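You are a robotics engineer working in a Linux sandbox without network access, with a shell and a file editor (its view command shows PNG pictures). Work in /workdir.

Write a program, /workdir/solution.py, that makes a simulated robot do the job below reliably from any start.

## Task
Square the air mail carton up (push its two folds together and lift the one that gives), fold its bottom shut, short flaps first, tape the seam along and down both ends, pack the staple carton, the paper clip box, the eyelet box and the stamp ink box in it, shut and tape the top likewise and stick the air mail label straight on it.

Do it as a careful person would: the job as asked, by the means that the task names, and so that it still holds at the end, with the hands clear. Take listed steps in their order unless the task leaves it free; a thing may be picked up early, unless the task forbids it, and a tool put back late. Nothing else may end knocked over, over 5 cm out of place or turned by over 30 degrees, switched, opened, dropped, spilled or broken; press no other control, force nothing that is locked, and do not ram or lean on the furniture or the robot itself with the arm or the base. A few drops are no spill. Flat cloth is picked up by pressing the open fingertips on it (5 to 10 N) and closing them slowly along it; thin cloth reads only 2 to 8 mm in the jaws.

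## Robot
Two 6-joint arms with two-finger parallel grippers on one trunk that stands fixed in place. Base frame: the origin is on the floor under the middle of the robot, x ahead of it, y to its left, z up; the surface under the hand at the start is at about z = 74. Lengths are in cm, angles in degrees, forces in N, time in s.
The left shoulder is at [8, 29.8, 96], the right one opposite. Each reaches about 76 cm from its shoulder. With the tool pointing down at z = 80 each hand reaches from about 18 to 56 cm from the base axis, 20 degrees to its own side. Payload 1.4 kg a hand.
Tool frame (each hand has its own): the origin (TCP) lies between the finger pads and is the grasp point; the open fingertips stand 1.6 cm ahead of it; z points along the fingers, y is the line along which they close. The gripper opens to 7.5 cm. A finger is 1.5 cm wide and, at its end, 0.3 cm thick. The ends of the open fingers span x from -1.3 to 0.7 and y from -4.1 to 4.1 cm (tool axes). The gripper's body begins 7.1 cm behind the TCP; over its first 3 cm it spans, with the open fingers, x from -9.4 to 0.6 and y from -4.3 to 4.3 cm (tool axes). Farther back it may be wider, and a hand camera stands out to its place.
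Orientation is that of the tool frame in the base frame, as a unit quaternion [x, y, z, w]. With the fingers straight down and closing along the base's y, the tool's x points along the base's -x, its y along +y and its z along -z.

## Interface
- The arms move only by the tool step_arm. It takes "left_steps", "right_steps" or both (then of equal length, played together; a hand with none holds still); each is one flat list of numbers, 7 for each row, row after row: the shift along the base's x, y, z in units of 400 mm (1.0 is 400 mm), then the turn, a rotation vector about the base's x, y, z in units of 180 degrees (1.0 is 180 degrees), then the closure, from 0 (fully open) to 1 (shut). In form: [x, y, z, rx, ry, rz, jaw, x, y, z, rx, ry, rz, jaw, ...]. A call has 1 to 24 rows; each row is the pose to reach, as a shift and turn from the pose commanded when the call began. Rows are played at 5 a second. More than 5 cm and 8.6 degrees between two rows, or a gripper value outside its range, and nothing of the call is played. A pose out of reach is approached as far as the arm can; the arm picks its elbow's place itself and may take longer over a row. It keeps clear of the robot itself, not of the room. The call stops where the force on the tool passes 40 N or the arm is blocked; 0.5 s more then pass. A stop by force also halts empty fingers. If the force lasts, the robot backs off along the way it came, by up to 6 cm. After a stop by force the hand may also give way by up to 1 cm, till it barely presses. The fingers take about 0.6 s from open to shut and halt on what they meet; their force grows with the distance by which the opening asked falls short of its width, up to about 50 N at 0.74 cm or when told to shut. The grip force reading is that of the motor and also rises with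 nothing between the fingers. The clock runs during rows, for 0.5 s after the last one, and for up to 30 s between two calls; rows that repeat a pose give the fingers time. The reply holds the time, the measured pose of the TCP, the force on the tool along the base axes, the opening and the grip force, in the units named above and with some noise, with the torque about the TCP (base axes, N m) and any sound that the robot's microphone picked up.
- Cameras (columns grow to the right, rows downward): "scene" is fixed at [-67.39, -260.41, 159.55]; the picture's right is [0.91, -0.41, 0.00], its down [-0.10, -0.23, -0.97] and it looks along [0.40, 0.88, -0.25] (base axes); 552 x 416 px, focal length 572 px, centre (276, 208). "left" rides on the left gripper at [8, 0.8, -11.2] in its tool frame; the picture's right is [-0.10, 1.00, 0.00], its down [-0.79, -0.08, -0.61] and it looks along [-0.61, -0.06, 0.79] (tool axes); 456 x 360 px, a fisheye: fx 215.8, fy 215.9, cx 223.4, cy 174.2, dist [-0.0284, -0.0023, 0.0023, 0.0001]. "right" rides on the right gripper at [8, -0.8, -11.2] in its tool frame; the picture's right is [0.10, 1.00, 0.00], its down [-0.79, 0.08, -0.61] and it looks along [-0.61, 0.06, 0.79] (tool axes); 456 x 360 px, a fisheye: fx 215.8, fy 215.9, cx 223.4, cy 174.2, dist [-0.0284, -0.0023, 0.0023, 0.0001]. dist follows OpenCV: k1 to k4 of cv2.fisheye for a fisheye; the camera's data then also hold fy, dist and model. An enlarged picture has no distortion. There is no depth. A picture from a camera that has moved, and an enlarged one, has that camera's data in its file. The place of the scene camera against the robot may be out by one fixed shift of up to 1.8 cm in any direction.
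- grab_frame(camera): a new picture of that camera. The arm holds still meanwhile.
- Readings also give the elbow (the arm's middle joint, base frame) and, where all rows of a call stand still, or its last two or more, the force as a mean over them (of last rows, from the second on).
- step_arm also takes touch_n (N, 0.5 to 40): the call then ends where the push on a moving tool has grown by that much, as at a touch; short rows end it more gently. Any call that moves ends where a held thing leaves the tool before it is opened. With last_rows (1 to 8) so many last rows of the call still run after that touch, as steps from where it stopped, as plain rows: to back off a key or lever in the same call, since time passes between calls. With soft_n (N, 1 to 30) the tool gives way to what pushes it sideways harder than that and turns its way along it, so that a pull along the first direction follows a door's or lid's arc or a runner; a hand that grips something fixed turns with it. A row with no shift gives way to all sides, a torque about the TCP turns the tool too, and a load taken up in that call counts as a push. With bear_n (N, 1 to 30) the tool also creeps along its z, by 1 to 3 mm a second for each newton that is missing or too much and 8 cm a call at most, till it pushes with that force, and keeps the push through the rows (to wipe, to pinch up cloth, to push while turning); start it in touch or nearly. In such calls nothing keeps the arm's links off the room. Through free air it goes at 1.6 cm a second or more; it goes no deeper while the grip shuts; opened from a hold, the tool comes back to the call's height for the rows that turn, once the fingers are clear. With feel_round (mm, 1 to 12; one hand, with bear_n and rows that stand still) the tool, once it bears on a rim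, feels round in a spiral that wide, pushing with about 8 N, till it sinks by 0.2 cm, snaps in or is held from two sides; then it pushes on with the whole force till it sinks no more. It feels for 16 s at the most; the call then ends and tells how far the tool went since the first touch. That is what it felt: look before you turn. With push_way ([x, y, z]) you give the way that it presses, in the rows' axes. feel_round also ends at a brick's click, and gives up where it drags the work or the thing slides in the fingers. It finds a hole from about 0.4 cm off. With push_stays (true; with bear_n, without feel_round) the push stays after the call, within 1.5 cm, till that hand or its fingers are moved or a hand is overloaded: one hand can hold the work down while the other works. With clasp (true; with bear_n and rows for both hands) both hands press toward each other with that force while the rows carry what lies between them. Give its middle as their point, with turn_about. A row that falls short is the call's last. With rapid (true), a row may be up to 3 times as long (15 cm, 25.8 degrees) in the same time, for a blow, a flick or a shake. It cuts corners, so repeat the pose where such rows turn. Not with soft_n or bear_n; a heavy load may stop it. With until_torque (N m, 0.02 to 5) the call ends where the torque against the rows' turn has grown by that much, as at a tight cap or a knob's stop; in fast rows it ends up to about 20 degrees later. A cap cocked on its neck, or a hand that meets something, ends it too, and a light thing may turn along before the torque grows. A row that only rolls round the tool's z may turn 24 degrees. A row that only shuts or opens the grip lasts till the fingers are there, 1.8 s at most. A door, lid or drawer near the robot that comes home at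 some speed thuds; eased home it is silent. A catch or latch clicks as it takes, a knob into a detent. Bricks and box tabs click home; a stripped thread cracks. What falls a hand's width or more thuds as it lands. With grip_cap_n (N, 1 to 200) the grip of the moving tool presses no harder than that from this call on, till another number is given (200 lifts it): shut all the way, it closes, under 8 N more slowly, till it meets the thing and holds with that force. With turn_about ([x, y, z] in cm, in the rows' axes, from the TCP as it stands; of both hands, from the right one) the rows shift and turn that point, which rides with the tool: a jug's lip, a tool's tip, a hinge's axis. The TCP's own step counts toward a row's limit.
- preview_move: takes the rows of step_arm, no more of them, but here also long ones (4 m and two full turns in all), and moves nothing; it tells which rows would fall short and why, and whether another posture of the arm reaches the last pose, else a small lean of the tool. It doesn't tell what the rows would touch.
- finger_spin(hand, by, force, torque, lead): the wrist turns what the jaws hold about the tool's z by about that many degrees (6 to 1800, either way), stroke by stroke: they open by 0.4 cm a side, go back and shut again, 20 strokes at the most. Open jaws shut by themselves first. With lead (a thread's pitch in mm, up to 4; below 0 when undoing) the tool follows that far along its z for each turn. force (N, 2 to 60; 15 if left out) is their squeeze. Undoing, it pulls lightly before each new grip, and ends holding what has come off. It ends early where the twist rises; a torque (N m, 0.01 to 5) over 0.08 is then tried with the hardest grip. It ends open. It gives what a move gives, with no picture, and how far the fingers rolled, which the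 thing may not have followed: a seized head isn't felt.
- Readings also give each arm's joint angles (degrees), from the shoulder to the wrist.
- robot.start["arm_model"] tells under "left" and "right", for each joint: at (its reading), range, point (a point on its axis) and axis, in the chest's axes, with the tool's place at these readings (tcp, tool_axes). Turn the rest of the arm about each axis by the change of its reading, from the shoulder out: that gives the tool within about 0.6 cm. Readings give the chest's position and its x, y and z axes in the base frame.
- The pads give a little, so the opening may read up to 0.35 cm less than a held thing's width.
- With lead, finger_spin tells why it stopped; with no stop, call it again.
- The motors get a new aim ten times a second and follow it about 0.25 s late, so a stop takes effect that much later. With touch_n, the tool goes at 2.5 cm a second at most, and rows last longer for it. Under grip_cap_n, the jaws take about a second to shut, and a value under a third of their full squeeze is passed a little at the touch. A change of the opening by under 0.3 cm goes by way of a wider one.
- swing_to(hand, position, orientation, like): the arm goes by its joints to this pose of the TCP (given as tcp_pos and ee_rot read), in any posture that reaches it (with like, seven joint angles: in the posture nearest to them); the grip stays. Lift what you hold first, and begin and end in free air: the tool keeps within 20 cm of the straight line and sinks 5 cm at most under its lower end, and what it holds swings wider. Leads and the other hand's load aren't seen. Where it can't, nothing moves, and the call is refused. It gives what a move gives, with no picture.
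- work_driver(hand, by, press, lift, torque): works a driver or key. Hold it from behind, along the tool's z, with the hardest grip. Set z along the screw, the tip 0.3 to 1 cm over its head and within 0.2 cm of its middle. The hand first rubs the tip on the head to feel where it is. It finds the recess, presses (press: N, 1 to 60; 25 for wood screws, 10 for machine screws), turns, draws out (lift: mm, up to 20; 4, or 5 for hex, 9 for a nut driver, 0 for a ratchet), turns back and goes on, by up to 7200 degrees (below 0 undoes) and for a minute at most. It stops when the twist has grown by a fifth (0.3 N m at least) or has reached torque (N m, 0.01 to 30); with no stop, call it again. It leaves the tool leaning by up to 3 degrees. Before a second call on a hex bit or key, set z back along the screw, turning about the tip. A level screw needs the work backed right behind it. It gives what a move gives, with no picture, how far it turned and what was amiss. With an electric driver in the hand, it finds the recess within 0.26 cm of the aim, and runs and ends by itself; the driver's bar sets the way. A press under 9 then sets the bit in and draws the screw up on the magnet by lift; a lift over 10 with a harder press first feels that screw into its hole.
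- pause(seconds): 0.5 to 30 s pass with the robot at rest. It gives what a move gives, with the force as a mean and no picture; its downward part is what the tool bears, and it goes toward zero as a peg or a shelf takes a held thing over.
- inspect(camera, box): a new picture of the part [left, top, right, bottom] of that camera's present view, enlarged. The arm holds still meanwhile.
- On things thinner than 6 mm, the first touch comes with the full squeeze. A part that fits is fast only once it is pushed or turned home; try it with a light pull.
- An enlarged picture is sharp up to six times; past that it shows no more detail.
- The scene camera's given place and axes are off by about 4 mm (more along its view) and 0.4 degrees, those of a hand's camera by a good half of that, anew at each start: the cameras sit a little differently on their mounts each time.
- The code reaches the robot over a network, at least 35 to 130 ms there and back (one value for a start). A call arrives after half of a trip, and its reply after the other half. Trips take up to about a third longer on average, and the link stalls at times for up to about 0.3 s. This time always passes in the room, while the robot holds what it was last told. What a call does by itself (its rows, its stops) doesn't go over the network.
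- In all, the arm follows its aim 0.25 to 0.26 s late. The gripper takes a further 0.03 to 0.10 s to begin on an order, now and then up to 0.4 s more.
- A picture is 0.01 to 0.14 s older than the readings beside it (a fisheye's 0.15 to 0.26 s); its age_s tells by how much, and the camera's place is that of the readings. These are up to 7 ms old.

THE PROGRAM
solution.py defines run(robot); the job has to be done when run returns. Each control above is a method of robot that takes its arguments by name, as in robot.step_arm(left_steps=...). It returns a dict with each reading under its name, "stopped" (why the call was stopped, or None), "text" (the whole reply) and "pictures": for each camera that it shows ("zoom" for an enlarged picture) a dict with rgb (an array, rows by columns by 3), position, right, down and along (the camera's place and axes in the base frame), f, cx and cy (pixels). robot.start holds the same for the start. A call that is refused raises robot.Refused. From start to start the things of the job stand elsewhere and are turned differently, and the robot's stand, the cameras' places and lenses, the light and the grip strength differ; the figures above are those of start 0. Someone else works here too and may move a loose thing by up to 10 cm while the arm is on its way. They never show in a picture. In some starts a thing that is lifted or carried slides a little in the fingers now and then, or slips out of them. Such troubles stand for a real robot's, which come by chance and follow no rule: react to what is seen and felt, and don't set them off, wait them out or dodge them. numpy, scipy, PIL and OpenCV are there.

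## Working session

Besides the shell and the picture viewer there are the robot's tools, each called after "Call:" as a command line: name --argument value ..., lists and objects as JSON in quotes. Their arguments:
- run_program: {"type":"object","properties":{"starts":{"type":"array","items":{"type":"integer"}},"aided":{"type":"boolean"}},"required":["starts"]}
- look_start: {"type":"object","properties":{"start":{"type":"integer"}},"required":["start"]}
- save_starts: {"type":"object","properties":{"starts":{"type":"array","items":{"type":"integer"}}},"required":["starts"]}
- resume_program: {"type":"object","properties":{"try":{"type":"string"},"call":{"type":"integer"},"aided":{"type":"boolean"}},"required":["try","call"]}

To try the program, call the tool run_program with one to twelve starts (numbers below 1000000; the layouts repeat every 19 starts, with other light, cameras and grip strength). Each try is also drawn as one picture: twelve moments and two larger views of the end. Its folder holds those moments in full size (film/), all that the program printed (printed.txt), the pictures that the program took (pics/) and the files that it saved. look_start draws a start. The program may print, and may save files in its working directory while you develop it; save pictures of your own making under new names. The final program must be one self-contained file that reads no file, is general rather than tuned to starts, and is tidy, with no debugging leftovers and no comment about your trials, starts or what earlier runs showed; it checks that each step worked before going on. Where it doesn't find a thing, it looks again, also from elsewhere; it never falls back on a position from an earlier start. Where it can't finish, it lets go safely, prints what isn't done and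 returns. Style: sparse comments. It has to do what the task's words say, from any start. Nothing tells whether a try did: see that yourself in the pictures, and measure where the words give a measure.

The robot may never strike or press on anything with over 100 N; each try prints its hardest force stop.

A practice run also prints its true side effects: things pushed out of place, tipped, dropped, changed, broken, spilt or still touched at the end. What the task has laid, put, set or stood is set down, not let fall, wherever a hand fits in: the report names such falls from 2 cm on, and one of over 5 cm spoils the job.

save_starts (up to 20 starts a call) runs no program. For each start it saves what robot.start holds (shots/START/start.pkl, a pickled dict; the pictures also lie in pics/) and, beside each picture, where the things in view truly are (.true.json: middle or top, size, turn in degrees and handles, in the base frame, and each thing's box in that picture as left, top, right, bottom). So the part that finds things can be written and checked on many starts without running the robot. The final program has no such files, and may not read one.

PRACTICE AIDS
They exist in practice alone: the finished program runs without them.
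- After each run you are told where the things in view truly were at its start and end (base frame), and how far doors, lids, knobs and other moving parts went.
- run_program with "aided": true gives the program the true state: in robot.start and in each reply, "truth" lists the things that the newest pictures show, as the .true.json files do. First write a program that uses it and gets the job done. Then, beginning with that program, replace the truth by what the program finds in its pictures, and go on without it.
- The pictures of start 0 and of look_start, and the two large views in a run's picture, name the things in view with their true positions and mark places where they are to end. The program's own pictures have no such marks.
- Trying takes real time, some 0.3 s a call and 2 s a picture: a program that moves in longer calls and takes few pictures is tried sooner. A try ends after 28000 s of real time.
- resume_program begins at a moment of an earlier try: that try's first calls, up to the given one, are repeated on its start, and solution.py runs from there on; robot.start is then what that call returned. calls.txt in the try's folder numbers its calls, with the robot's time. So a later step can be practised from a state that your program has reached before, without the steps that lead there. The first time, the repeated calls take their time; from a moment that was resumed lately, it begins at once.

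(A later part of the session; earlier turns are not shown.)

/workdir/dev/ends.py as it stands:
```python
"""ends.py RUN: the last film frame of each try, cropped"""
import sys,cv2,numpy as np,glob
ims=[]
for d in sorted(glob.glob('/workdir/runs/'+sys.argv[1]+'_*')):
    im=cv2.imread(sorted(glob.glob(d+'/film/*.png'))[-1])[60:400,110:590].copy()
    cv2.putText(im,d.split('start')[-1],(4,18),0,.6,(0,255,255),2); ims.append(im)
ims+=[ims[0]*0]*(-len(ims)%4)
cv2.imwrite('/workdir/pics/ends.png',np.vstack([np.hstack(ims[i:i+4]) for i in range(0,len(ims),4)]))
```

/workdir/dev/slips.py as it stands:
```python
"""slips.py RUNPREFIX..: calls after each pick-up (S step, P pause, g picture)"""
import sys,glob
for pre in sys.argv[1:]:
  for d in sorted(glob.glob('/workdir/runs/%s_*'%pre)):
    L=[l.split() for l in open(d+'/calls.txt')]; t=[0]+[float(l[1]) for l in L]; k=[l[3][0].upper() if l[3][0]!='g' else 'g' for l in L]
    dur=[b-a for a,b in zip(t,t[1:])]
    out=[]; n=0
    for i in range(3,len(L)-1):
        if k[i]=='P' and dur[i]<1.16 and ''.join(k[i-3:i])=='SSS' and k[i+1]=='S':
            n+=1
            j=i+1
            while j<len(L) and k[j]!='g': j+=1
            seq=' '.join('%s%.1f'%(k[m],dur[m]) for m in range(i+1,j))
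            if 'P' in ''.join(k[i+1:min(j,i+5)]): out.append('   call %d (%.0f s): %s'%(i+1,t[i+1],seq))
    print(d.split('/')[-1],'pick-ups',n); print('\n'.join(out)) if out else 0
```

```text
truly, at the start (base frame, cm): air mail carton middle [40.4, 1.4, 74.2], turned -58.0 degrees; staple carton middle [49.0, 23.6, 75.5], turned -156.0 degrees; air mail carton inside top [36.6, -1.0, 81.3], turned -58.0 degrees; paper clip box middle [36.1, 44.4, 75.2], turned -136.0 degrees; eyelet box middle [49.4, 41.7, 75.4], turned 97.0 degrees; stamp ink box middle [58.1, 33.5, 75.7], turned -85.0 degrees; air mail label middle [56.2, -54.6, 81.5], turned -69.0 degrees; air mail carton left bottom flap middle [31.6, 0.0, 74.8], turned to 0.0 degrees (shut 90.0, open 0.0); air mail carton front bottom flap middle [33.1, -3.2, 74.2], turned to 0.0 degrees (shut 90.0, open 0.0); air mail carton back bottom flap middle [40.5, -15.0, 75.1], turned to 0.0 degrees (shut 90.0, open 0.0); air mail carton left wall middle [38.6, 4.4, 74.8], turned to 2.0 degrees (shut 90.0, open 0.0); air mail carton right bottom flap middle [42.7, -17.8, 74.4], turned to -0.0 degrees (shut 90.0, open 0.0); air mail carton back wall middle [47.8, -10.5, 75.1], turned to 178.0 degrees (shut 90.0, open 0.0); air mail carton right wall middle [49.7, -13.5, 74.4], turned to 2.0 degrees (shut 90.0, open 0.0); air mail carton left top flap middle [45.6, 8.7, 74.8], turned to 0.0 degrees (shut 90.0, open 0.0); air mail carton front top flap middle [47.8, 5.9, 74.2], turned to 0.0 degrees (shut 90.0, open 0.0)
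truly, at the end (base frame, cm): air mail carton middle [50.1, 0.2, 79.2], turned -103.0 degrees; air mail label middle [45.7, -0.1, 84.5], turned -13.0 degrees; blue tape gun middle [50.6, -36.4, 76.9], turned 1.0 degrees; air mail carton left top flap middle [44.8, 8.4, 83.8], turned to 91.9 degrees (shut 90.0, open 0.0); air mail carton left wall middle [45.4, 11.9, 79.2], turned to 87.3 degrees (shut 90.0, open 0.0); air mail carton right wall middle [40.7, -8.9, 79.2], turned to 87.3 degrees (shut 90.0, open 0.0); air mail carton right top flap middle [41.4, -5.4, 83.9], turned to 90.0 degrees (shut 90.0, open 0.0); air mail carton back top flap middle [39.5, 2.0, 84.3], turned to 90.0 degrees (shut 90.0, open 0.0); air mail carton back wall middle [36.0, 2.7, 79.2], turned to 92.7 degrees (shut 90.0, open 0.0); label feeder middle [58.6, -53.7, 77.7], turned -69.0 degrees; air mail carton front top flap middle [46.7, 1.0, 84.3], turned to 90.3 degrees (shut 90.0, open 0.0)
truly, parts that move: air mail carton left bottom flap turns from 90 (shut) to 0 (open) degrees: 0 at the start, 0 to 155 on the way, 89.7 at the end; air mail carton front bottom flap turns from 90 (shut) to 0 (open) degrees: 0 at the start, 0 to 90.4 on the way, 90 at the end; air mail carton back bottom flap turns from 90 (shut) to 0 (open) degrees: 0 at the start, 0 to 90.4 on the way, 90 at the end; air mail carton left wall turns from 90 (shut) to 0 (open) degrees: 2 at the start, 2 to 135 on the way, 87.3 at the end; air mail carton right bottom flap turns from 90 (shut) to 0 (open) degrees: -0 at the start, -0 to 148.4 on the way, 89.7 at the end; air mail carton back wall turns from 90 (shut) to 0 (open) degrees: 178 at the start, 45 to 178 on the way, 92.7 at the end; air mail carton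 right wall turns from 90 (shut) to 0 (open) degrees: 2 at the start, 2 to 135 on the way, 87.3 at the end; air mail carton left top flap turns from 90 (shut) to 0 (open) degrees: 0 at the start, 0 to 152.6 on the way, 91.9 at the end
The carton is packed, taped and labelled.

start 267: the program ran to its end; ended at 919 s after 480 calls; force stops 0; side effects: none; picture: runs/076_start267/film.png
truly, at the start (base frame, cm): air mail carton middle [25.1, 15.2, 74.2], turned -92.0 degrees; staple carton middle [22.6, 43.0, 75.5], turned -120.0 degrees; air mail carton inside top [20.6, 15.3, 81.3], turned -92.0 degrees; paper clip box middle [33.1, 40.1, 75.2], turned 62.0 degrees; eyelet box middle [50.4, 22.4, 75.4], turned -125.0 degrees; stamp ink box middle [46.8, 35.6, 75.7], turned -136.0 degrees; air mail label middle [43.5, -40.0, 81.5], turned -90.0 degrees; air mail carton back wall middle [24.7, 1.2, 75.1], turned to 178.0 degrees (shut 90.0, open 0.0); air mail carton right wall middle [24.6, -2.3, 74.4], turned to 2.0 degrees (shut 90.0, open 0.0); air mail carton back top flap middle [33.3, 0.9, 75.1], turned to 0.0 degrees (shut 90.0, open 0.0); air mail carton right top flap middle [32.8, -2.6, 74.4], turned to -0.0 degrees (shut 90.0, open 0.0); air mail carton back bottom flap middle [16.0, 1.4, 75.1], turned to 0.0 degrees (shut 90.0, open 0.0); air mail carton front top flap middle [33.7, 14.9, 74.2], turned to 0.0 degrees (shut 90.0, open 0.0); air mail carton left wall middle [25.2, 18.7, 74.8], turned to 2.0 degrees (shut 90.0, open 0.0); air mail carton front bottom flap middle [16.5, 15.4, 74.2], turned to 0.0 degrees (shut 90.0, open 0.0); air mail carton left top flap middle [33.4, 18.4, 74.8], turned to 0.0 degrees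 (shut 90.0, open 0.0)
truly, at the end (base frame, cm): air mail carton middle [50.2, 0.6, 79.2], turned -103.0 degrees; air mail label middle [46.0, 0.9, 84.5], turned -14.0 degrees; blue tape gun middle [31.8, -26.4, 76.9], turned 10.0 degrees; label feeder middle [46.1, -40.0, 77.7], turned -90.0 degrees; air mail carton left top flap middle [44.9, 8.8, 83.7], turned to 93.4 degrees (shut 90.0, open 0.0); air mail carton left wall middle [45.5, 12.3, 79.2], turned to 87.3 degrees (shut 90.0, open 0.0); air mail carton right wall middle [40.8, -8.5, 79.2], turned to 87.3 degrees (shut 90.0, open 0.0); air mail carton right top flap middle [41.4, -5.0, 83.9], turned to 90.5 degrees (shut 90.0, open 0.0); air mail carton back top flap middle [39.6, 2.4, 84.3], turned to 90.1 degrees (shut 90.0, open 0.0); air mail carton back wall middle [36.1, 3.2, 79.2], turned to 92.7 degrees (shut 90.0, open 0.0); air mail carton front top flap middle [46.8, 1.4, 84.3], turned to 90.3 degrees (shut 90.0, open 0.0)
truly, parts that move: air mail carton back wall turns from 90 (shut) to 0 (open) degrees: 178 at the start, 45 to 178 on the way, 92.7 at the end; air mail carton right wall turns from 90 (shut) to 0 (open) degrees: 2 at the start, 2 to 135 on the way, 87.3 at the end; air mail carton back top flap turns from 90 (shut) to 0 (open) degrees: 0 at the start, -9.1 to 90.4 on the way, 90.1 at the end; air mail carton right top flap turns from 90 (shut) to 0 (open) degrees: -0 at the start, -4.7 to 149.9 on the way, 90.5 at the end; air mail carton back bottom flap turns from 90 (shut) to 0 (open) degrees: 0 at the start, 0 to 90.4 on the way, 90 at the end; air mail carton front top flap turns from 90 (shut) to 0 (open) degrees: 0 at the start, -5.7 to 90.4 on the way, 90.3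 at the end; air mail carton left wall turns from 90 (shut) to 0 (open) degrees: 2 at the start, 2 to 135 on the way, 87.3 at the end; air mail carton front bottom flap turns from 90 (shut) to 0 (open) degrees: 0 at the start, 0 to 90.4 on the way, 90 at the end
The carton is packed, taped and labelled.

start 268: the program ran to its end; ended at 882 s after 467 calls; force stops 0; side effects: none; picture: runs/076_start268/film.png
truly, at the start (base frame, cm): air mail carton middle [46.5, 9.7, 74.2], turned -44.0 degrees; staple carton middle [38.7, 27.3, 75.5], turned 158.0 degrees; air mail carton inside top [43.3, 6.5, 81.3], turned -44.0 degrees; paper clip box middle [44.6, 41.4, 75.2], turned 88.0 degrees; eyelet box middle [53.0, 29.4, 75.4], turned -172.0 degrees; stamp ink box middle [67.6, 33.5, 75.7], turned 0.0 degrees; air mail label middle [49.5, -43.1, 81.5], turned -82.0 degrees; air mail carton left bottom flap middle [38.2, 6.2, 74.8], turned to 0.0 degrees (shut 90.0, open 0.0); air mail carton front bottom flap middle [40.4, 3.5, 74.2], turned to 0.0 degrees (shut 90.0, open 0.0); air mail carton left wall middle [43.9, 12.1, 74.8], turned to 2.0 degrees (shut 90.0, open 0.0); air mail carton back bottom flap middle [50.4, -6.3, 75.1], turned to 0.0 degrees (shut 90.0, open 0.0); air mail carton left top flap middle [49.7, 18.0, 74.8], turned to 0.0 degrees (shut 90.0, open 0.0); air mail carton right bottom flap middle [53.2, -8.5, 74.4], turned to -0.0 degrees (shut 90.0, open 0.0); air mail carton front top flap middle [52.5, 15.8, 74.2], turned to 0.0 degrees (shut 90.0, open 0.0); air mail carton back wall middle [56.4, -0.1, 75.1], turned to 178.0 degrees (shut 90.0, open 0.0); blue tape gun middle [53.4, -24.6, 76.9], turned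 11.0 degrees
truly, at the end (base frame, cm): air mail carton middle [50.4, 0.4, 79.2], turned -103.0 degrees; air mail label middle [46.0, 0.6, 84.5], turned -14.0 degrees; label feeder middle [52.0, -42.8, 77.7], turned -82.0 degrees; air mail carton left top flap middle [45.0, 8.6, 83.8], turned to 91.3 degrees (shut 90.0, open 0.0); air mail carton left wall middle [45.7, 12.1, 79.2], turned to 87.2 degrees (shut 90.0, open 0.0); air mail carton right wall middle [41.0, -8.8, 79.2], turned to 87.2 degrees (shut 90.0, open 0.0); air mail carton right top flap middle [41.6, -5.3, 83.9], turned to 90.9 degrees (shut 90.0, open 0.0); blue tape gun middle [53.6, -24.4, 76.9], turned 11.0 degrees; air mail carton back top flap middle [39.7, 2.1, 84.3], turned to 89.9 degrees (shut 90.0, open 0.0); air mail carton back wall middle [36.3, 2.9, 79.2], turned to 92.8 degrees (shut 90.0, open 0.0); air mail carton front top flap middle [46.9, 1.2, 84.3], turned to 90.3 degrees (shut 90.0, open 0.0)
truly, parts that move: air mail carton left bottom flap turns from 90 (shut) to 0 (open) degrees: 0 at the start, 0 to 152.2 on the way, 89.7 at the end; air mail carton front bottom flap turns from 90 (shut) to 0 (open) degrees: 0 at the start, 0 to 90.4 on the way, 90 at the end; air mail carton left wall turns from 90 (shut) to 0 (open) degrees: 2 at the start, 2 to 135 on the way, 87.2 at the end; air mail carton back bottom flap turns from 90 (shut) to 0 (open) degrees: 0 at the start, 0 to 90.4 on the way, 90 at the end; air mail carton left top flap turns from 90 (shut) to 0 (open) degrees: 0 at the start, 0 to 151.6 on the way, 91.3 at the end; air mail carton right bottom flap turns from 90 (shut) to 0 (open) degrees: -0 at the start, -0 to 148.8 on the way, 89.7 at the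 end; air mail carton front top flap turns from 90 (shut) to 0 (open) degrees: 0 at the start, -9.3 to 90.4 on the way, 90.3 at the end; air mail carton back wall turns from 90 (shut) to 0 (open) degrees: 178 at the start, 45 to 178 on the way, 92.8 at the end
The carton is packed, taped and labelled.

start 269: the program ran to its end; ended at 890 s after 489 calls; force stops 0; side effects: none; picture: runs/076_start269/film.png
truly, at the start (base frame, cm): staple carton middle [55.9, 44.6, 75.5], turned -71.0 degrees; air mail carton inside top [51.3, 5.8, 81.3], turned -138.0 degrees; paper clip box middle [34.8, 41.2, 75.2], turned -31.0 degrees; eyelet box middle [31.6, 26.9, 75.4], turned 94.0 degrees; stamp ink box middle [63.4, 28.2, 75.7], turned -180.0 degrees; air mail label middle [58.5, -50.0, 81.5], turned -90.0 degrees; air mail carton right bottom flap middle [35.7, -3.0, 74.4], turned to -0.0 degrees (shut 90.0, open 0.0); air mail carton back bottom flap middle [38.1, -0.4, 75.1], turned to 0.0 degrees (shut 90.0, open 0.0); air mail carton right wall middle [41.2, -9.2, 74.4], turned to 2.0 degrees (shut 90.0, open 0.0); air mail carton back wall middle [43.8, -6.9, 75.1], turned to 178.0 degrees (shut 90.0, open 0.0); air mail carton right top flap middle [46.7, -15.3, 74.4], turned to -0.0 degrees (shut 90.0, open 0.0); air mail carton back top flap middle [49.6, -13.3, 75.1], turned to 0.0 degrees (shut 90.0, open 0.0); air mail carton front bottom flap middle [48.5, 8.9, 74.2], turned to 0.0 degrees (shut 90.0, open 0.0); air mail carton left bottom flap middle [51.4, 10.9, 74.8], turned to 0.0 degrees (shut 90.0, open 0.0); air mail carton left wall middle [56.9, 4.8, 74.8], turned to 2.0 degrees (shut 90.0, open 0.0); air mail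 carton front top flap middle [60.0, -4.0, 74.2], turned to 0.0 degrees (shut 90.0, open 0.0)
truly, at the end (base frame, cm): air mail label middle [46.2, 0.9, 84.5], turned -13.0 degrees; blue tape gun middle [45.0, -36.9, 76.9], turned 9.0 degrees; air mail carton left top flap middle [44.6, 8.7, 83.8], turned to 92.6 degrees (shut 90.0, open 0.0); air mail carton left wall middle [45.2, 12.2, 79.2], turned to 87.3 degrees (shut 90.0, open 0.0); air mail carton right wall middle [40.8, -8.7, 79.2], turned to 87.3 degrees (shut 90.0, open 0.0); air mail carton right top flap middle [41.4, -5.2, 83.9], turned to 90.0 degrees (shut 90.0, open 0.0); air mail carton back top flap middle [39.4, 2.2, 84.3], turned to 90.0 degrees (shut 90.0, open 0.0); air mail carton back wall middle [35.9, 2.9, 79.2], turned to 92.7 degrees (shut 90.0, open 0.0); label feeder middle [61.1, -50.0, 77.7], turned -90.0 degrees; air mail carton front top flap middle [46.6, 1.3, 84.3], turned to 90.3 degrees (shut 90.0, open 0.0); air mail carton back bottom flap middle [39.4, 2.2, 74.2], turned to 90.0 degrees (shut 90.0, open 0.0)
truly, parts that move: air mail carton right bottom flap turns from 90 (shut) to 0 (open) degrees: -0 at the start, -0 to 150.2 on the way, 89.7 at the end; air mail carton back bottom flap turns from 90 (shut) to 0 (open) degrees: 0 at the start, 0 to 90.4 on the way, 90 at the end; air mail carton right wall turns from 90 (shut) to 0 (open) degrees: 2 at the start, 2 to 135 on the way, 87.3 at the end; air mail carton back wall turns from 90 (shut) to 0 (open) degrees: 178 at the start, 45 to 178 on the way, 92.7 at the end; air mail carton right top flap turns from 90 (shut) to 0 (open) degrees: -0 at the start, -2.8 to 148.3 on the way, 90 at the end; air mail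 carton back top flap turns from 90 (shut) to 0 (open) degrees: 0 at the start, -11.1 to 90.4 on the way, 90 at the end; air mail carton front bottom flap turns from 90 (shut) to 0 (open) degrees: 0 at the start, 0 to 90.4 on the way, 90 at the end; air mail carton left bottom flap turns from 90 (shut) to 0 (open) degrees: 0 at the start, 0 to 151.2 on the way, 89.7 at the end
The carton is packed, taped and labelled.

start 270: the program ran to its end; ended at 836 s after 442 calls; force stops 0; side effects: none; picture: runs/076_start270/film.png
truly, at the start (base frame, cm): staple carton middle [28.8, 49.4, 75.5], turned -51.0 degrees; air mail carton inside top [35.5, 17.0, 81.3], turned -90.0 degrees; paper clip box middle [38.0, 52.9, 75.2], turned 113.0 degrees; eyelet box middle [51.8, 34.5, 75.4], turned 41.0 degrees; stamp ink box middle [52.1, 46.6, 75.7], turned -137.0 degrees; air mail label middle [53.5, -35.0, 81.5], turned -90.0 degrees; air mail carton back bottom flap middle [31.4, 3.0, 75.1], turned to 0.0 degrees (shut 90.0, open 0.0); air mail carton right bottom flap middle [31.8, -0.5, 74.4], turned to -0.0 degrees (shut 90.0, open 0.0); air mail carton back wall middle [40.0, 3.0, 75.1], turned to 178.0 degrees (shut 90.0, open 0.0); air mail carton right wall middle [40.0, -0.5, 74.4], turned to 2.0 degrees (shut 90.0, open 0.0); air mail carton front bottom flap middle [31.4, 17.0, 74.2], turned to 0.0 degrees (shut 90.0, open 0.0); air mail carton left bottom flap middle [31.8, 20.5, 74.8], turned to 0.0 degrees (shut 90.0, open 0.0); air mail carton back top flap middle [48.6, 3.0, 75.1], turned to 0.0 degrees (shut 90.0, open 0.0); air mail carton left wall middle [40.0, 20.5, 74.8], turned to 2.0 degrees (shut 90.0, open 0.0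); blue tape gun middle [39.9, -21.6, 76.9], turned 10.0 degrees; air mail carton left top flap middle [48.2, 20.5, 74.8], turned to 0.0 degrees (shut 90.0, open 0.0)
truly, at the end (base frame, cm): air mail carton middle [50.0, 1.4, 79.2], turned -112.0 degrees; air mail label middle [45.5, 2.3, 84.5], turned -23.0 degrees; blue tape gun middle [40.0, -21.6, 76.9], turned 9.0 degrees; air mail carton left top flap middle [46.1, 10.3, 83.8], turned to 91.7 degrees (shut 90.0, open 0.0); air mail carton left wall middle [47.3, 13.7, 79.2], turned to 87.4 degrees (shut 90.0, open 0.0); label feeder middle [56.1, -35.0, 77.7], turned -90.0 degrees; air mail carton back top flap middle [39.8, 4.9, 84.3], turned to 89.9 degrees (shut 90.0, open 0.0); air mail carton back wall middle [36.5, 6.3, 79.2], turned to 92.6 degrees (shut 90.0, open 0.0); air mail carton right wall middle [39.2, -6.1, 79.2], turned to 87.4 degrees (shut 90.0, open 0.0); air mail carton right top flap middle [40.4, -2.7, 83.9], turned to 90.7 degrees (shut 90.0, open 0.0); air mail carton front top flap middle [46.7, 2.7, 84.3], turned to 90.3 degrees (shut 90.0, open 0.0); air mail carton back bottom flap middle [39.8, 4.9, 74.2], turned to 90.0 degrees (shut 90.0, open 0.0)
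truly, parts that move: air mail carton back bottom flap turns from 90 (shut) to 0 (open) degrees: 0 at the start, 0 to 90.4 on the way, 90 at the end; air mail carton right bottom flap turns from 90 (shut) to 0 (open) degrees: -0 at the start, -0 to 151.7 on the way, 89.7 at the end; air mail carton back wall turns from 90 (shut) to 0 (open) degrees: 178 at the start, 45 to 178 on the way, 92.6 at the end; air mail carton right wall turns from 90 (shut) to 0 (open) degrees: 2 at the start, 2 to 135 on the way, 87.4 at the end; air mail carton front bottom flap turns from 90 (shut) to 0 (open) degrees: 0 at the start, 0 to 90.4 on the way, 90 at the end; air mail carton left bottom flap turns from 90 (shut) to 0 (open) degrees: 0 at the start, 0 to 152.7 on the way, 89.7 at the end; air mail carton back top flap turns from 90 (shut) to 0 (open) degrees: 0 at the start, -11.4 to 90.4 on the way, 89.9 at the end; air mail carton left wall turns from 90 (shut) to 0 (open) degrees: 2 at the start, 2 to 135 on the way, 87.4 at the end
The carton is packed, taped and labelled.

start 271: the program ran to its end; ended at 931 s after 500 calls; force stops 0; side effects: none; picture: runs/076_start271/film.png
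truly, at the start (base frame, cm): air mail carton middle [35.2, 8.9, 74.2], turned -31.0 degrees; staple carton middle [46.1, 36.9, 75.5], turned 96.0 degrees; air mail carton inside top [32.9, 5.1, 81.3], turned -31.0 degrees; paper clip box middle [24.1, 38.2, 75.2], turned -6.0 degrees; eyelet box middle [47.2, 23.6, 75.4], turned 83.0 degrees; stamp ink box middle [37.8, 45.5, 75.7], turned -73.0 degrees; air mail label middle [57.9, -26.3, 81.5], turned -107.0 degrees; air mail carton left bottom flap middle [27.9, 3.7, 74.8], turned to 0.0 degrees (shut 90.0, open 0.0); air mail carton front bottom flap middle [30.7, 1.5, 74.2], turned to 0.0 degrees (shut 90.0, open 0.0); air mail carton left wall middle [32.2, 10.7, 74.8], turned to 2.0 degrees (shut 90.0, open 0.0); air mail carton back bottom flap middle [42.6, -5.8, 75.1], turned to 0.0 degrees (shut 90.0, open 0.0); air mail carton left top flap middle [36.5, 17.7, 74.8], turned to 0.0 degrees (shut 90.0, open 0.0); air mail carton back wall middle [47.1, 1.6, 75.1], turned to 178.0 degrees (shut 90.0, open 0.0); air mail carton front top flap middle [39.7, 16.2, 74.2], turned to 0.0 degrees (shut 90.0, open 0.0); blue tape gun middle [35.0, -21.8, 76.9], turned 26.0 degrees; air mail carton back top flap middle [51.6, 8.9, 75.1], turned to 0.0 degrees (shut 90.0, open 0.0)
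truly, at the end (base frame, cm): air mail carton middle [49.8, -0.9, 79.2], turned -113.0 degrees; air mail label middle [45.6, 0.0, 84.5], turned -21.0 degrees; blue tape gun middle [34.7, -21.8, 76.9], turned 26.0 degrees; air mail carton left top flap middle [46.0, 8.1, 83.8], turned to 92.4 degrees (shut 90.0, open 0.0); air mail carton right wall middle [39.0, -8.3, 79.2], turned to 87.2 degrees (shut 90.0, open 0.0); air mail carton left wall middle [47.2, 11.5, 79.2], turned to 87.2 degrees (shut 90.0, open 0.0); air mail carton right top flap middle [40.2, -4.9, 83.8], turned to 92.1 degrees (shut 90.0, open 0.0); air mail carton back top flap middle [39.6, 2.7, 84.3], turned to 90.0 degrees (shut 90.0, open 0.0); air mail carton back wall middle [36.3, 4.0, 79.2], turned to 92.8 degrees (shut 90.0, open 0.0); label feeder middle [60.4, -27.0, 77.7], turned -107.0 degrees; air mail carton front top flap middle [46.5, 0.5, 84.3], turned to 90.3 degrees (shut 90.0, open 0.0); air mail carton back bottom flap middle [39.6, 2.7, 74.2], turned to 90.0 degrees (shut 90.0, open 0.0)
truly, parts that move: air mail carton left bottom flap turns from 90 (shut) to 0 (open) degrees: 0 at the start, 0 to 154.6 on the way, 89.7 at the end; air mail carton front bottom flap turns from 90 (shut) to 0 (open) degrees: 0 at the start, 0 to 90.4 on the way, 89.9 at the end; air mail carton left wall turns from 90 (shut) to 0 (open) degrees: 2 at the start, 2 to 135 on the way, 87.2 at the end; air mail carton back bottom flap turns from 90 (shut) to 0 (open) degrees: 0 at the start, 0 to 90.4 on the way, 90 at the end; air mail carton left top flap turns from 90 (shut) to 0 (open) degrees: 0 at the start, 0 to 153.4 on the way, 92.4 at the end; air mail carton back wall turns from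 90 (shut) to 0 (open) degrees: 178 at the start, 45 to 178 on the way, 92.8 at the end; air mail carton front top flap turns from 90 (shut) to 0 (open) degrees: 0 at the start, -7.3 to 90.4 on the way, 90.3 at the end; air mail carton back top flap turns from 90 (shut) to 0 (open) degrees: 0 at the start, -9.3 to 90.4 on the way, 90 at the end
The carton is packed, taped and labelled.

start 272: the program ran to its end; ended at 946 s after 506 calls; force stops 0; side effects: none; picture: runs/076_start272/film.png
truly, at the start (base frame, cm): air mail carton middle [32.2, 3.7, 74.2], turned -94.0 degrees; staple carton middle [33.9, 25.0, 75.5], turned 38.0 degrees; air mail carton inside top [27.7, 4.1, 81.3], turned -94.0 degrees; paper clip box middle [60.2, 35.9, 75.2], turned -121.0 degrees; eyelet box middle [28.7, 34.5, 75.4], turned 102.0 degrees; stamp ink box middle [46.0, 52.0, 75.7], turned -17.0 degrees; air mail label middle [57.0, -41.1, 81.5], turned -102.0 degrees; air mail carton back bottom flap middle [22.5, -9.6, 75.1], turned to 0.0 degrees (shut 90.0, open 0.0); air mail carton back wall middle [31.1, -10.2, 75.1], turned to 178.0 degrees (shut 90.0, open 0.0); air mail carton front bottom flap middle [23.6, 4.4, 74.2], turned to 0.0 degrees (shut 90.0, open 0.0); air mail carton back top flap middle [39.8, -10.9, 75.1], turned to 0.0 degrees (shut 90.0, open 0.0); air mail carton left bottom flap middle [24.2, 7.8, 74.8], turned to 0.0 degrees (shut 90.0, open 0.0); air mail carton left wall middle [32.4, 7.2, 74.8], turned to 2.0 degrees (shut 90.0, open 0.0); air mail carton front top flap middle [40.8, 3.1, 74.2], turned to 0.0 degrees (shut 90.0, open 0.0); air mail carton left top flap middle [40.7, 6.6, 74.8], turned to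 0.0 degrees (shut 90.0, open 0.0); blue tape gun middle [34.1, -30.4, 76.9], turned 15.0 degrees
truly, at the end (base frame, cm): air mail carton middle [43.4, -0.8, 79.2], turned -113.0 degrees; air mail label middle [39.0, 0.4, 84.5], turned -23.0 degrees; blue tape gun middle [34.3, -30.2, 76.9], turned 16.0 degrees; air mail carton left top flap middle [39.5, 8.2, 83.8], turned to 91.4 degrees (shut 90.0, open 0.0); air mail carton left wall middle [40.7, 11.6, 79.2], turned to 87.3 degrees (shut 90.0, open 0.0); air mail carton right wall middle [32.5, -8.2, 79.2], turned to 87.3 degrees (shut 90.0, open 0.0); air mail carton right top flap middle [33.7, -4.8, 83.8], turned to 91.8 degrees (shut 90.0, open 0.0); air mail carton back top flap middle [33.2, 2.8, 84.3], turned to 89.9 degrees (shut 90.0, open 0.0); air mail carton back wall middle [29.9, 4.1, 79.2], turned to 92.7 degrees (shut 90.0, open 0.0); label feeder middle [59.6, -41.7, 77.7], turned -101.0 degrees; air mail carton front top flap middle [40.1, 0.6, 84.3], turned to 90.3 degrees (shut 90.0, open 0.0)
truly, parts that move: air mail carton back bottom flap turns from 90 (shut) to 0 (open) degrees: 0 at the start, 0 to 90.4 on the way, 90 at the end; air mail carton back wall turns from 90 (shut) to 0 (open) degrees: 178 at the start, 45 to 178 on the way, 92.7 at the end; air mail carton front bottom flap turns from 90 (shut) to 0 (open) degrees: 0 at the start, 0 to 90.4 on the way, 90 at the end; air mail carton back top flap turns from 90 (shut) to 0 (open) degrees: 0 at the start, -10 to 90.4 on the way, 89.9 at the end; air mail carton left bottom flap turns from 90 (shut) to 0 (open) degrees: 0 at the start, 0 to 152.4 on the way, 89.7 at the end; air mail carton left wall turns from 90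 (shut) to 0 (open) degrees: 2 at the start, 2 to 135 on the way, 87.3 at the end; air mail carton front top flap turns from 90 (shut) to 0 (open) degrees: 0 at the start, -12.1 to 90.4 on the way, 90.3 at the end; air mail carton left top flap turns from 90 (shut) to 0 (open) degrees: 0 at the start, -1.4 to 151.8 on the way, 91.4 at the end
The carton is packed, taped and labelled.

start 273: the program ran to its end; ended at 896 s after 500 calls; force stops 0; side effects: none; picture: runs/076_start273/film.png
truly, at the start (base frame, cm): air mail carton middle [30.6, 7.4, 74.2], turned -72.0 degrees; staple carton middle [29.7, 23.6, 75.5], turned -3.0 degrees; air mail carton inside top [26.4, 6.0, 81.3], turned -72.0 degrees; paper clip box middle [55.7, 38.8, 75.2], turned 129.0 degrees; eyelet box middle [45.7, 25.7, 75.4], turned 149.0 degrees; stamp ink box middle [43.5, 36.2, 75.7], turned -28.0 degrees; air mail label middle [58.0, -39.7, 81.5], turned -103.0 degrees; air mail carton back bottom flap middle [26.8, -8.5, 75.1], turned to 0.0 degrees (shut 90.0, open 0.0); air mail carton front bottom flap middle [22.4, 4.7, 74.2], turned to 0.0 degrees (shut 90.0, open 0.0); air mail carton back wall middle [35.0, -5.8, 75.1], turned to 178.0 degrees (shut 90.0, open 0.0); air mail carton left bottom flap middle [21.7, 8.2, 74.8], turned to 0.0 degrees (shut 90.0, open 0.0); air mail carton left wall middle [29.5, 10.8, 74.8], turned to 2.0 degrees (shut 90.0, open 0.0); air mail carton left top flap middle [37.4, 13.4, 74.8], turned to 0.0 degrees (shut 90.0, open 0.0); air mail carton back top flap middle [43.2, -3.1, 75.1], turned to 0.0 degrees (shut 90.0, open 0.0); air mail carton front top flap middle [38.8, 10.1, 74.2], turned to 0.0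 degrees (shut 90.0, open 0.0); blue tape gun middle [34.3, -27.3, 76.9], turned 12.0 degrees
truly, at the end (base frame, cm): air mail carton middle [49.9, -0.3, 79.2], turned -113.0 degrees; air mail label middle [45.5, 0.4, 84.5], turned -23.0 degrees; blue tape gun middle [34.2, -27.0, 76.9], turned 12.0 degrees; air mail carton right wall middle [39.0, -7.7, 79.2], turned to 87.3 degrees (shut 90.0, open 0.0); air mail carton left top flap middle [46.1, 8.7, 83.8], turned to 92.5 degrees (shut 90.0, open 0.0); air mail carton left wall middle [47.3, 12.0, 79.2], turned to 87.3 degrees (shut 90.0, open 0.0); air mail carton right top flap middle [40.2, -4.3, 83.8], turned to 92.5 degrees (shut 90.0, open 0.0); air mail carton back top flap middle [39.7, 3.3, 84.3], turned to 90.0 degrees (shut 90.0, open 0.0); air mail carton back wall middle [36.4, 4.7, 79.2], turned to 92.7 degrees (shut 90.0, open 0.0); label feeder middle [60.5, -40.3, 77.7], turned -103.0 degrees; air mail carton front top flap middle [46.6, 1.1, 84.3], turned to 90.3 degrees (shut 90.0, open 0.0)
truly, parts that move: air mail carton back bottom flap turns from 90 (shut) to 0 (open) degrees: 0 at the start, 0 to 90.4 on the way, 90 at the end; air mail carton front bottom flap turns from 90 (shut) to 0 (open) degrees: 0 at the start, 0 to 90.4 on the way, 90 at the end; air mail carton back wall turns from 90 (shut) to 0 (open) degrees: 178 at the start, 45 to 178 on the way, 92.7 at the end; air mail carton left bottom flap turns from 90 (shut) to 0 (open) degrees: 0 at the start, 0 to 153.3 on the way, 89.7 at the end; air mail carton left wall turns from 90 (shut) to 0 (open) degrees: 2 at the start, 2 to 135 on the way, 87.3 at the end; air mail carton left top flap turns from 90 (shut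) to 0 (open) degrees: 0 at the start, 0 to 153.6 on the way, 92.5 at the end; air mail carton back top flap turns from 90 (shut) to 0 (open) degrees: 0 at the start, -9.8 to 90.4 on the way, 90 at the end; air mail carton front top flap turns from 90 (shut) to 0 (open) degrees: 0 at the start, -13.2 to 90.4 on the way, 90.3 at the end
The carton is packed, taped and labelled.

start 274: the program ran to its end; ended at 898 s after 453 calls; force stops 0; side effects: none; picture: runs/076_start274/film.png
truly, at the start (base frame, cm): staple carton middle [42.9, 44.7, 75.5], turned -176.0 degrees; air mail carton inside top [39.4, 16.3, 81.3], turned -72.0 degrees; paper clip box middle [58.4, 34.5, 75.2], turned 3.0 degrees; eyelet box middle [62.9, 20.1, 75.4], turned 20.0 degrees; stamp ink box middle [28.3, 36.3, 75.7], turned 120.0 degrees; air mail label middle [65.6, -40.5, 81.5], turned -56.0 degrees; air mail carton back bottom flap middle [39.9, 1.7, 75.1], turned to 0.0 degrees (shut 90.0, open 0.0); air mail carton right bottom flap middle [41.4, -1.5, 74.4], turned to -0.0 degrees (shut 90.0, open 0.0); air mail carton left bottom flap middle [34.7, 18.4, 74.8], turned to 0.0 degrees (shut 90.0, open 0.0); air mail carton front bottom flap middle [35.4, 14.9, 74.2], turned to 0.0 degrees (shut 90.0, open 0.0); air mail carton back wall middle [48.1, 4.4, 75.1], turned to 178.0 degrees (shut 90.0, open 0.0); air mail carton right wall middle [49.2, 1.0, 74.4], turned to 2.0 degrees (shut 90.0, open 0.0); air mail carton left wall middle [42.5, 21.0, 74.8], turned to 2.0 degrees (shut 90.0, open 0.0); air mail carton left top flap middle [50.3, 23.6, 74.8], turned to 0.0 degrees (shut 90.0, open 0.0); blue tape gun middle [42.1, -29.4, 76.9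], turned -1.0 degrees; air mail carton back top flap middle [56.3, 7.1, 75.1], turned to 0.0 degrees (shut 90.0, open 0.0)
truly, at the end (base frame, cm): air mail label middle [45.8, 0.5, 84.5], turned -13.0 degrees; blue tape gun middle [42.3, -29.5, 76.9], turned -1.0 degrees; air mail carton left top flap middle [44.6, 8.5, 83.8], turned to 92.1 degrees (shut 90.0, open 0.0); air mail carton left wall middle [45.2, 12.0, 79.2], turned to 87.3 degrees (shut 90.0, open 0.0); air mail carton right wall middle [40.7, -8.9, 79.2], turned to 87.3 degrees (shut 90.0, open 0.0); air mail carton right top flap middle [41.3, -5.3, 83.9], turned to 90.6 degrees (shut 90.0, open 0.0); air mail carton back top flap middle [39.4, 2.0, 84.3], turned to 90.0 degrees (shut 90.0, open 0.0); air mail carton back wall middle [35.9, 2.8, 79.2], turned to 92.7 degrees (shut 90.0, open 0.0); air mail carton front top flap middle [46.6, 1.1, 84.3], turned to 90.3 degrees (shut 90.0, open 0.0); label feeder middle [67.7, -39.1, 77.7], turned -56.0 degrees
truly, parts that move: air mail carton back bottom flap turns from 90 (shut) to 0 (open) degrees: 0 at the start, 0 to 90.4 on the way, 90 at the end; air mail carton right bottom flap turns from 90 (shut) to 0 (open) degrees: -0 at the start, -0 to 153.3 on the way, 89.7 at the end; air mail carton left bottom flap turns from 90 (shut) to 0 (open) degrees: 0 at the start, 0 to 154.7 on the way, 89.7 at the end; air mail carton front bottom flap turns from 90 (shut) to 0 (open) degrees: 0 at the start, 0 to 90.4 on the way, 90 at the end; air mail carton back wall turns from 90 (shut) to 0 (open) degrees: 178 at the start, 45 to 178 on the way, 92.7 at the end; air mail carton right wall turns from 90 (shut) to 0 (open) degrees: 2 at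 the start, 2 to 135 on the way, 87.3 at the end; air mail carton left wall turns from 90 (shut) to 0 (open) degrees: 2 at the start, 2 to 135 on the way, 87.3 at the end; air mail carton left top flap turns from 90 (shut) to 0 (open) degrees: 0 at the start, -0.3 to 153.1 on the way, 92.1 at the end
The carton is packed, taped and labelled.
```

```bash
cd /workdir && python3 dev/ends.py 076; python3 dev/slips.py 076 | grep -v "S2.0 S[45]\|S1.9 S[45]\|S2.1 S[45]"; grep -n -i "stop" runs/076_start266/calls.txt | head; cat runs/076_start266/printed.txt | tail -5
```

```text
076_start263 pick-ups 11
076_start264 pick-ups 11
076_start265 pick-ups 13
   call 62 (98 s): S2.2 P1.2 S0.8 S1.2 S0.8 S4.8 P1.3 S1.0 P1.3 S0.9
076_start266 pick-ups 10
076_start267 pick-ups 9
076_start268 pick-ups 10
   call 351 (650 s): S2.2 S5.6 S5.4 P1.5
076_start269 pick-ups 11
076_start270 pick-ups 9
076_start271 pick-ups 9
076_start272 pick-ups 11
   call 160 (269 s): S2.0 S0.8 P1.2 S1.2 S0.9 S1.0 P1.3 S1.0
076_start273 pick-ups 9
076_start274 pick-ups 4
   call 139 (256 s): S2.2 S5.8 S5.4 P1.7
The carton is packed, taped and labelled.
```

View /workdir/pics/ends.png

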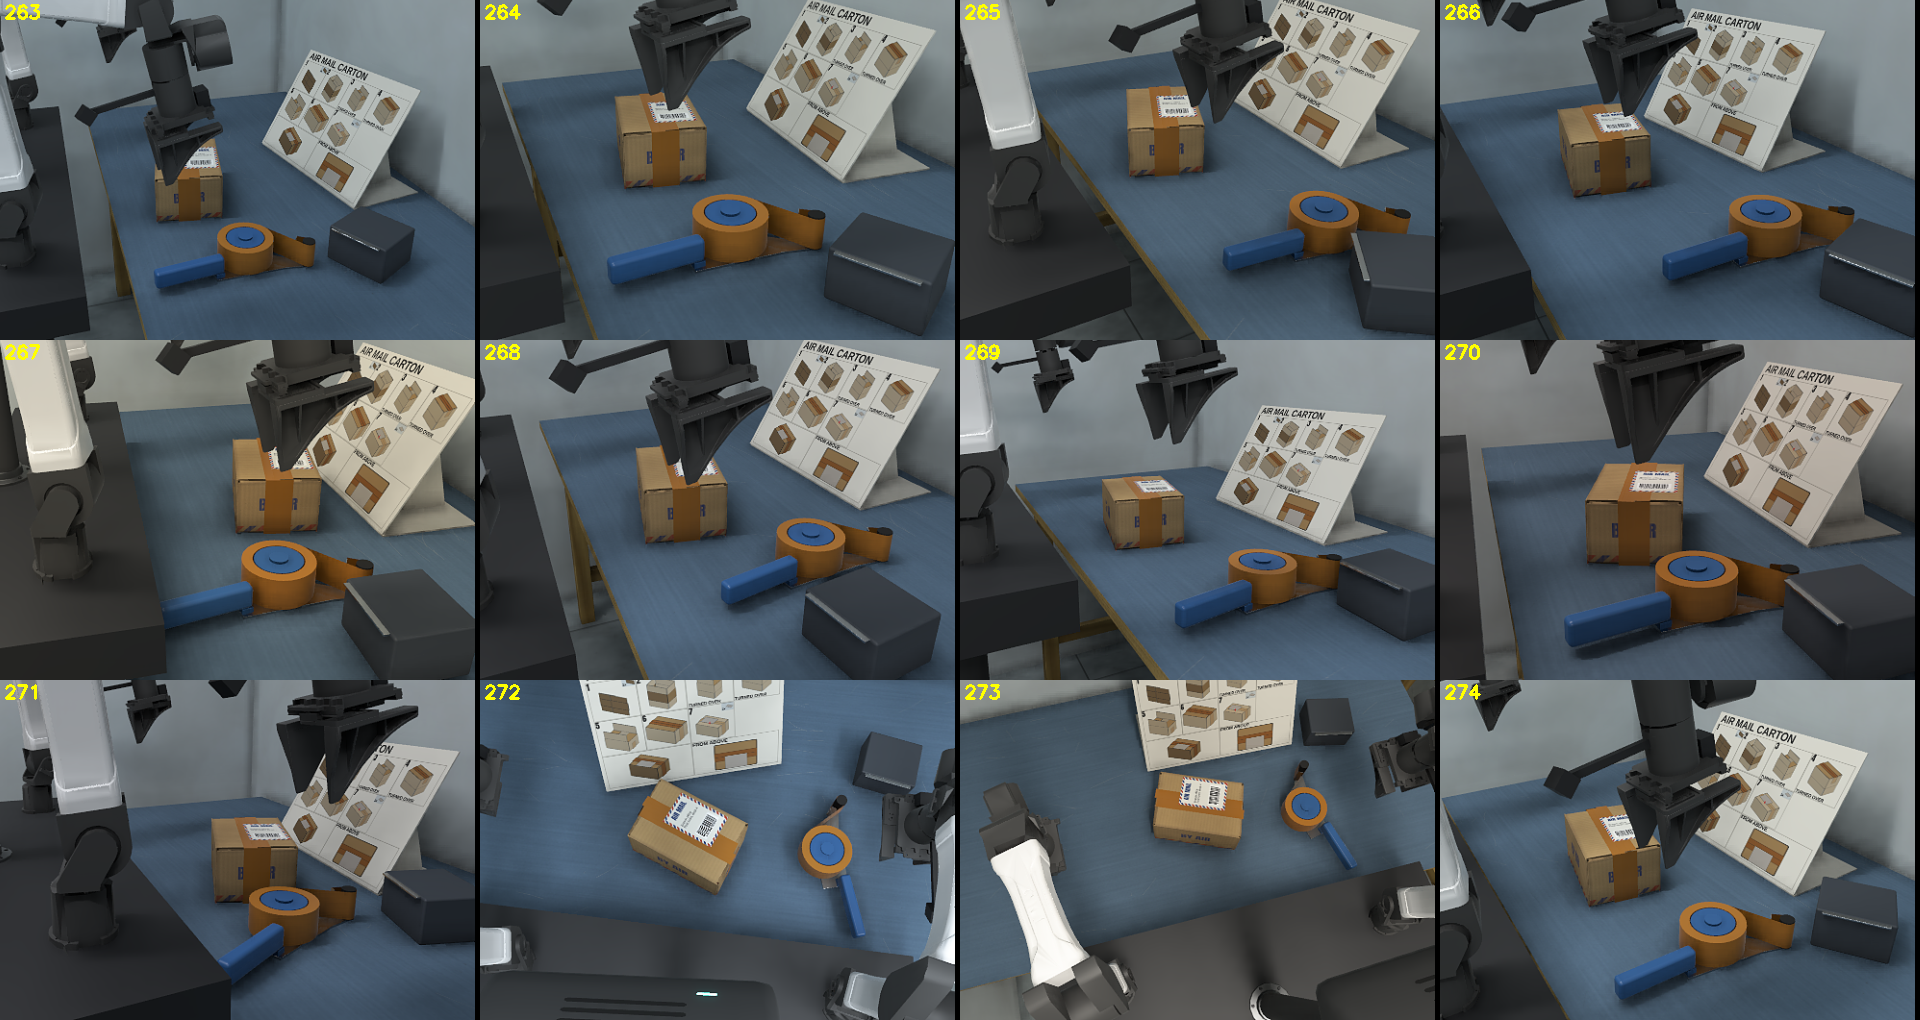

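```bash
cd /workdir && cat dev/slips.py; cat dev/pc.py; ls runs/076_start266; head -5 runs/076_start266/calls.txt; sed -n 55,78p runs/076_start265/calls.txt | cut -c1-160; echo; sed -n 155,175p runs/076_start272/calls.txt | cut -c1-160; ls runs/076_start265/pics | head -80 | tr '\n' ' '
```

```text
"""slips.py RUNPREFIX..: calls after each pick-up (S step, P pause, g picture)"""
import sys,glob
for pre in sys.argv[1:]:
  for d in sorted(glob.glob('/workdir/runs/%s_*'%pre)):
    L=[l.split() for l in open(d+'/calls.txt')]; t=[0]+[float(l[1]) for l in L]; k=[l[3][0].upper() if l[3][0]!='g' else 'g' for l in L]
    dur=[b-a for a,b in zip(t,t[1:])]
    out=[]; n=0
    for i in range(3,len(L)-1):
        if k[i]=='P' and dur[i]<1.16 and ''.join(k[i-3:i])=='SSS' and k[i+1]=='S':
            n+=1
            j=i+1
            while j<len(L) and k[j]!='g': j+=1
            seq=' '.join('%s%.1f'%(k[m],dur[m]) for m in range(i+1,j))
            if 'P' in ''.join(k[i+1:min(j,i+5)]): out.append('   call %d (%.0f s): %s'%(i+1,t[i+1],seq))
    print(d.split('/')[-1],'pick-ups',n); print('\n'.join(out)) if out else 0
"""pc.py cols scale RUN:first:last ...: a run's pictures between two calls"""
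import sys,cv2,numpy as np,glob
cols,k=int(sys.argv[1]),float(sys.argv[2]); ims=[]
for a in sys.argv[3:]:
    run,lo,hi=a.split(':'); d=glob.glob('/workdir/runs/'+run)[0]
    g=[int(l.split()[0]) for l in open(d+'/calls.txt') if 'grab' in l]
    fs=sorted(glob.glob(d+'/pics/*.png'))[3:]
    for c,f in zip(g,fs):
        if int(lo)<=c<=int(hi):
            im=cv2.resize(cv2.imread(f),None,fx=k,fy=k,interpolation=cv2.INTER_AREA); cv2.putText(im,'%s c%d %s'%(d[-3:],c,f.split('_')[-1][0]),(2,12),0,.45,(0,255,255),1); ims.append(im)
    ims+=[ims[0]*0]*(-len(ims)%cols)
cv2.imwrite('/workdir/pics/m.png',np.vstack([np.hstack(ims[i:i+cols]) for i in range(0,len(ims),cols)]))
calls.txt
film
film.png
pics
printed.txt
solution.py
1 2.9 s step_arm
2 3.0 s grab_frame
3 3.0 s grab_frame
4 4.7 s step_arm
5 4.8 s grab_frame
55 88.7 s step_arm
56 88.8 s grab_frame
57 91.6 s step_arm
58 91.7 s grab_frame
59 92.7 s step_arm
60 94.3 s step_arm
61 96.5 s step_arm
62 97.5 s pause
63 99.7 s step_arm
64 100.9 s pause
65 101.7 s step_arm
66 102.9 s step_arm
67 103.7 s step_arm
68 108.5 s step_arm
69 109.8 s pause
70 110.8 s step_arm
71 112.1 s pause
72 113.0 s step_arm
73 113.1 s grab_frame
74 113.2 s grab_frame
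75 118.6 s step_arm
76 118.7 s grab_frame
77 119.7 s step_arm
78 121.3 s step_arm

155 264.3 s step_arm
156 264.4 s grab_frame
157 265.6 s step_arm
158 267.2 s step_arm
159 268.3 s step_arm
160 269.4 s pause
161 271.4 s step_arm
162 272.2 s step_arm
163 273.4 s pause
164 274.6 s step_arm
165 275.5 s step_arm
166 276.5 s step_arm
167 277.8 s pause
168 278.8 s step_arm
169 278.9 s grab_frame
170 283.8 s step_arm
171 288.4 s step_arm
172 289.7 s pause
173 290.6 s step_arm
174 290.7 s grab_frame
175 290.8 s grab_frame
000_left.json 000_left.png 000_right.json 000_right.png 000_scene.json 000_scene.png 002_left.json 002_left.png 003_right.json 003_right.png 005_left.json 005_left.png 006_right.json 006_right.png 009_left.json 009_left.png 010_right.json 010_right.png 012_left.json 012_left.png 013_right.json 013_right.png 017_left.json 017_left.png 018_right.json 018_right.png 021_left.json 021_left.png 022_right.json 022_right.png 026_left.json 026_left.png 027_right.json 027_right.png 029_left.json 029_left.png 030_right.json 030_right.png 034_right.json 034_right.png 049_right.json 049_right.png 053_left.json 053_left.png 068_left.json 068_left.png 070_left.json 070_left.png 088_left.json 088_left.png 089_right.json 089_right.png 092_left.json 092_left.png 106_left.json 106_left.png 108_left.json 108_left.png 122_left.json 122_left.png 125_left.json 125_left.png 138_left.json 138_left.png 141_left.json 141_left.png 142_right.json 142_right.png 146_left.json 146_left.png 147_right.json 147_right.png 149_left.json 149_left.png 150_right.json 150_right.png 168_left.json 168_left.png 169_right.json 169_right.png 
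```

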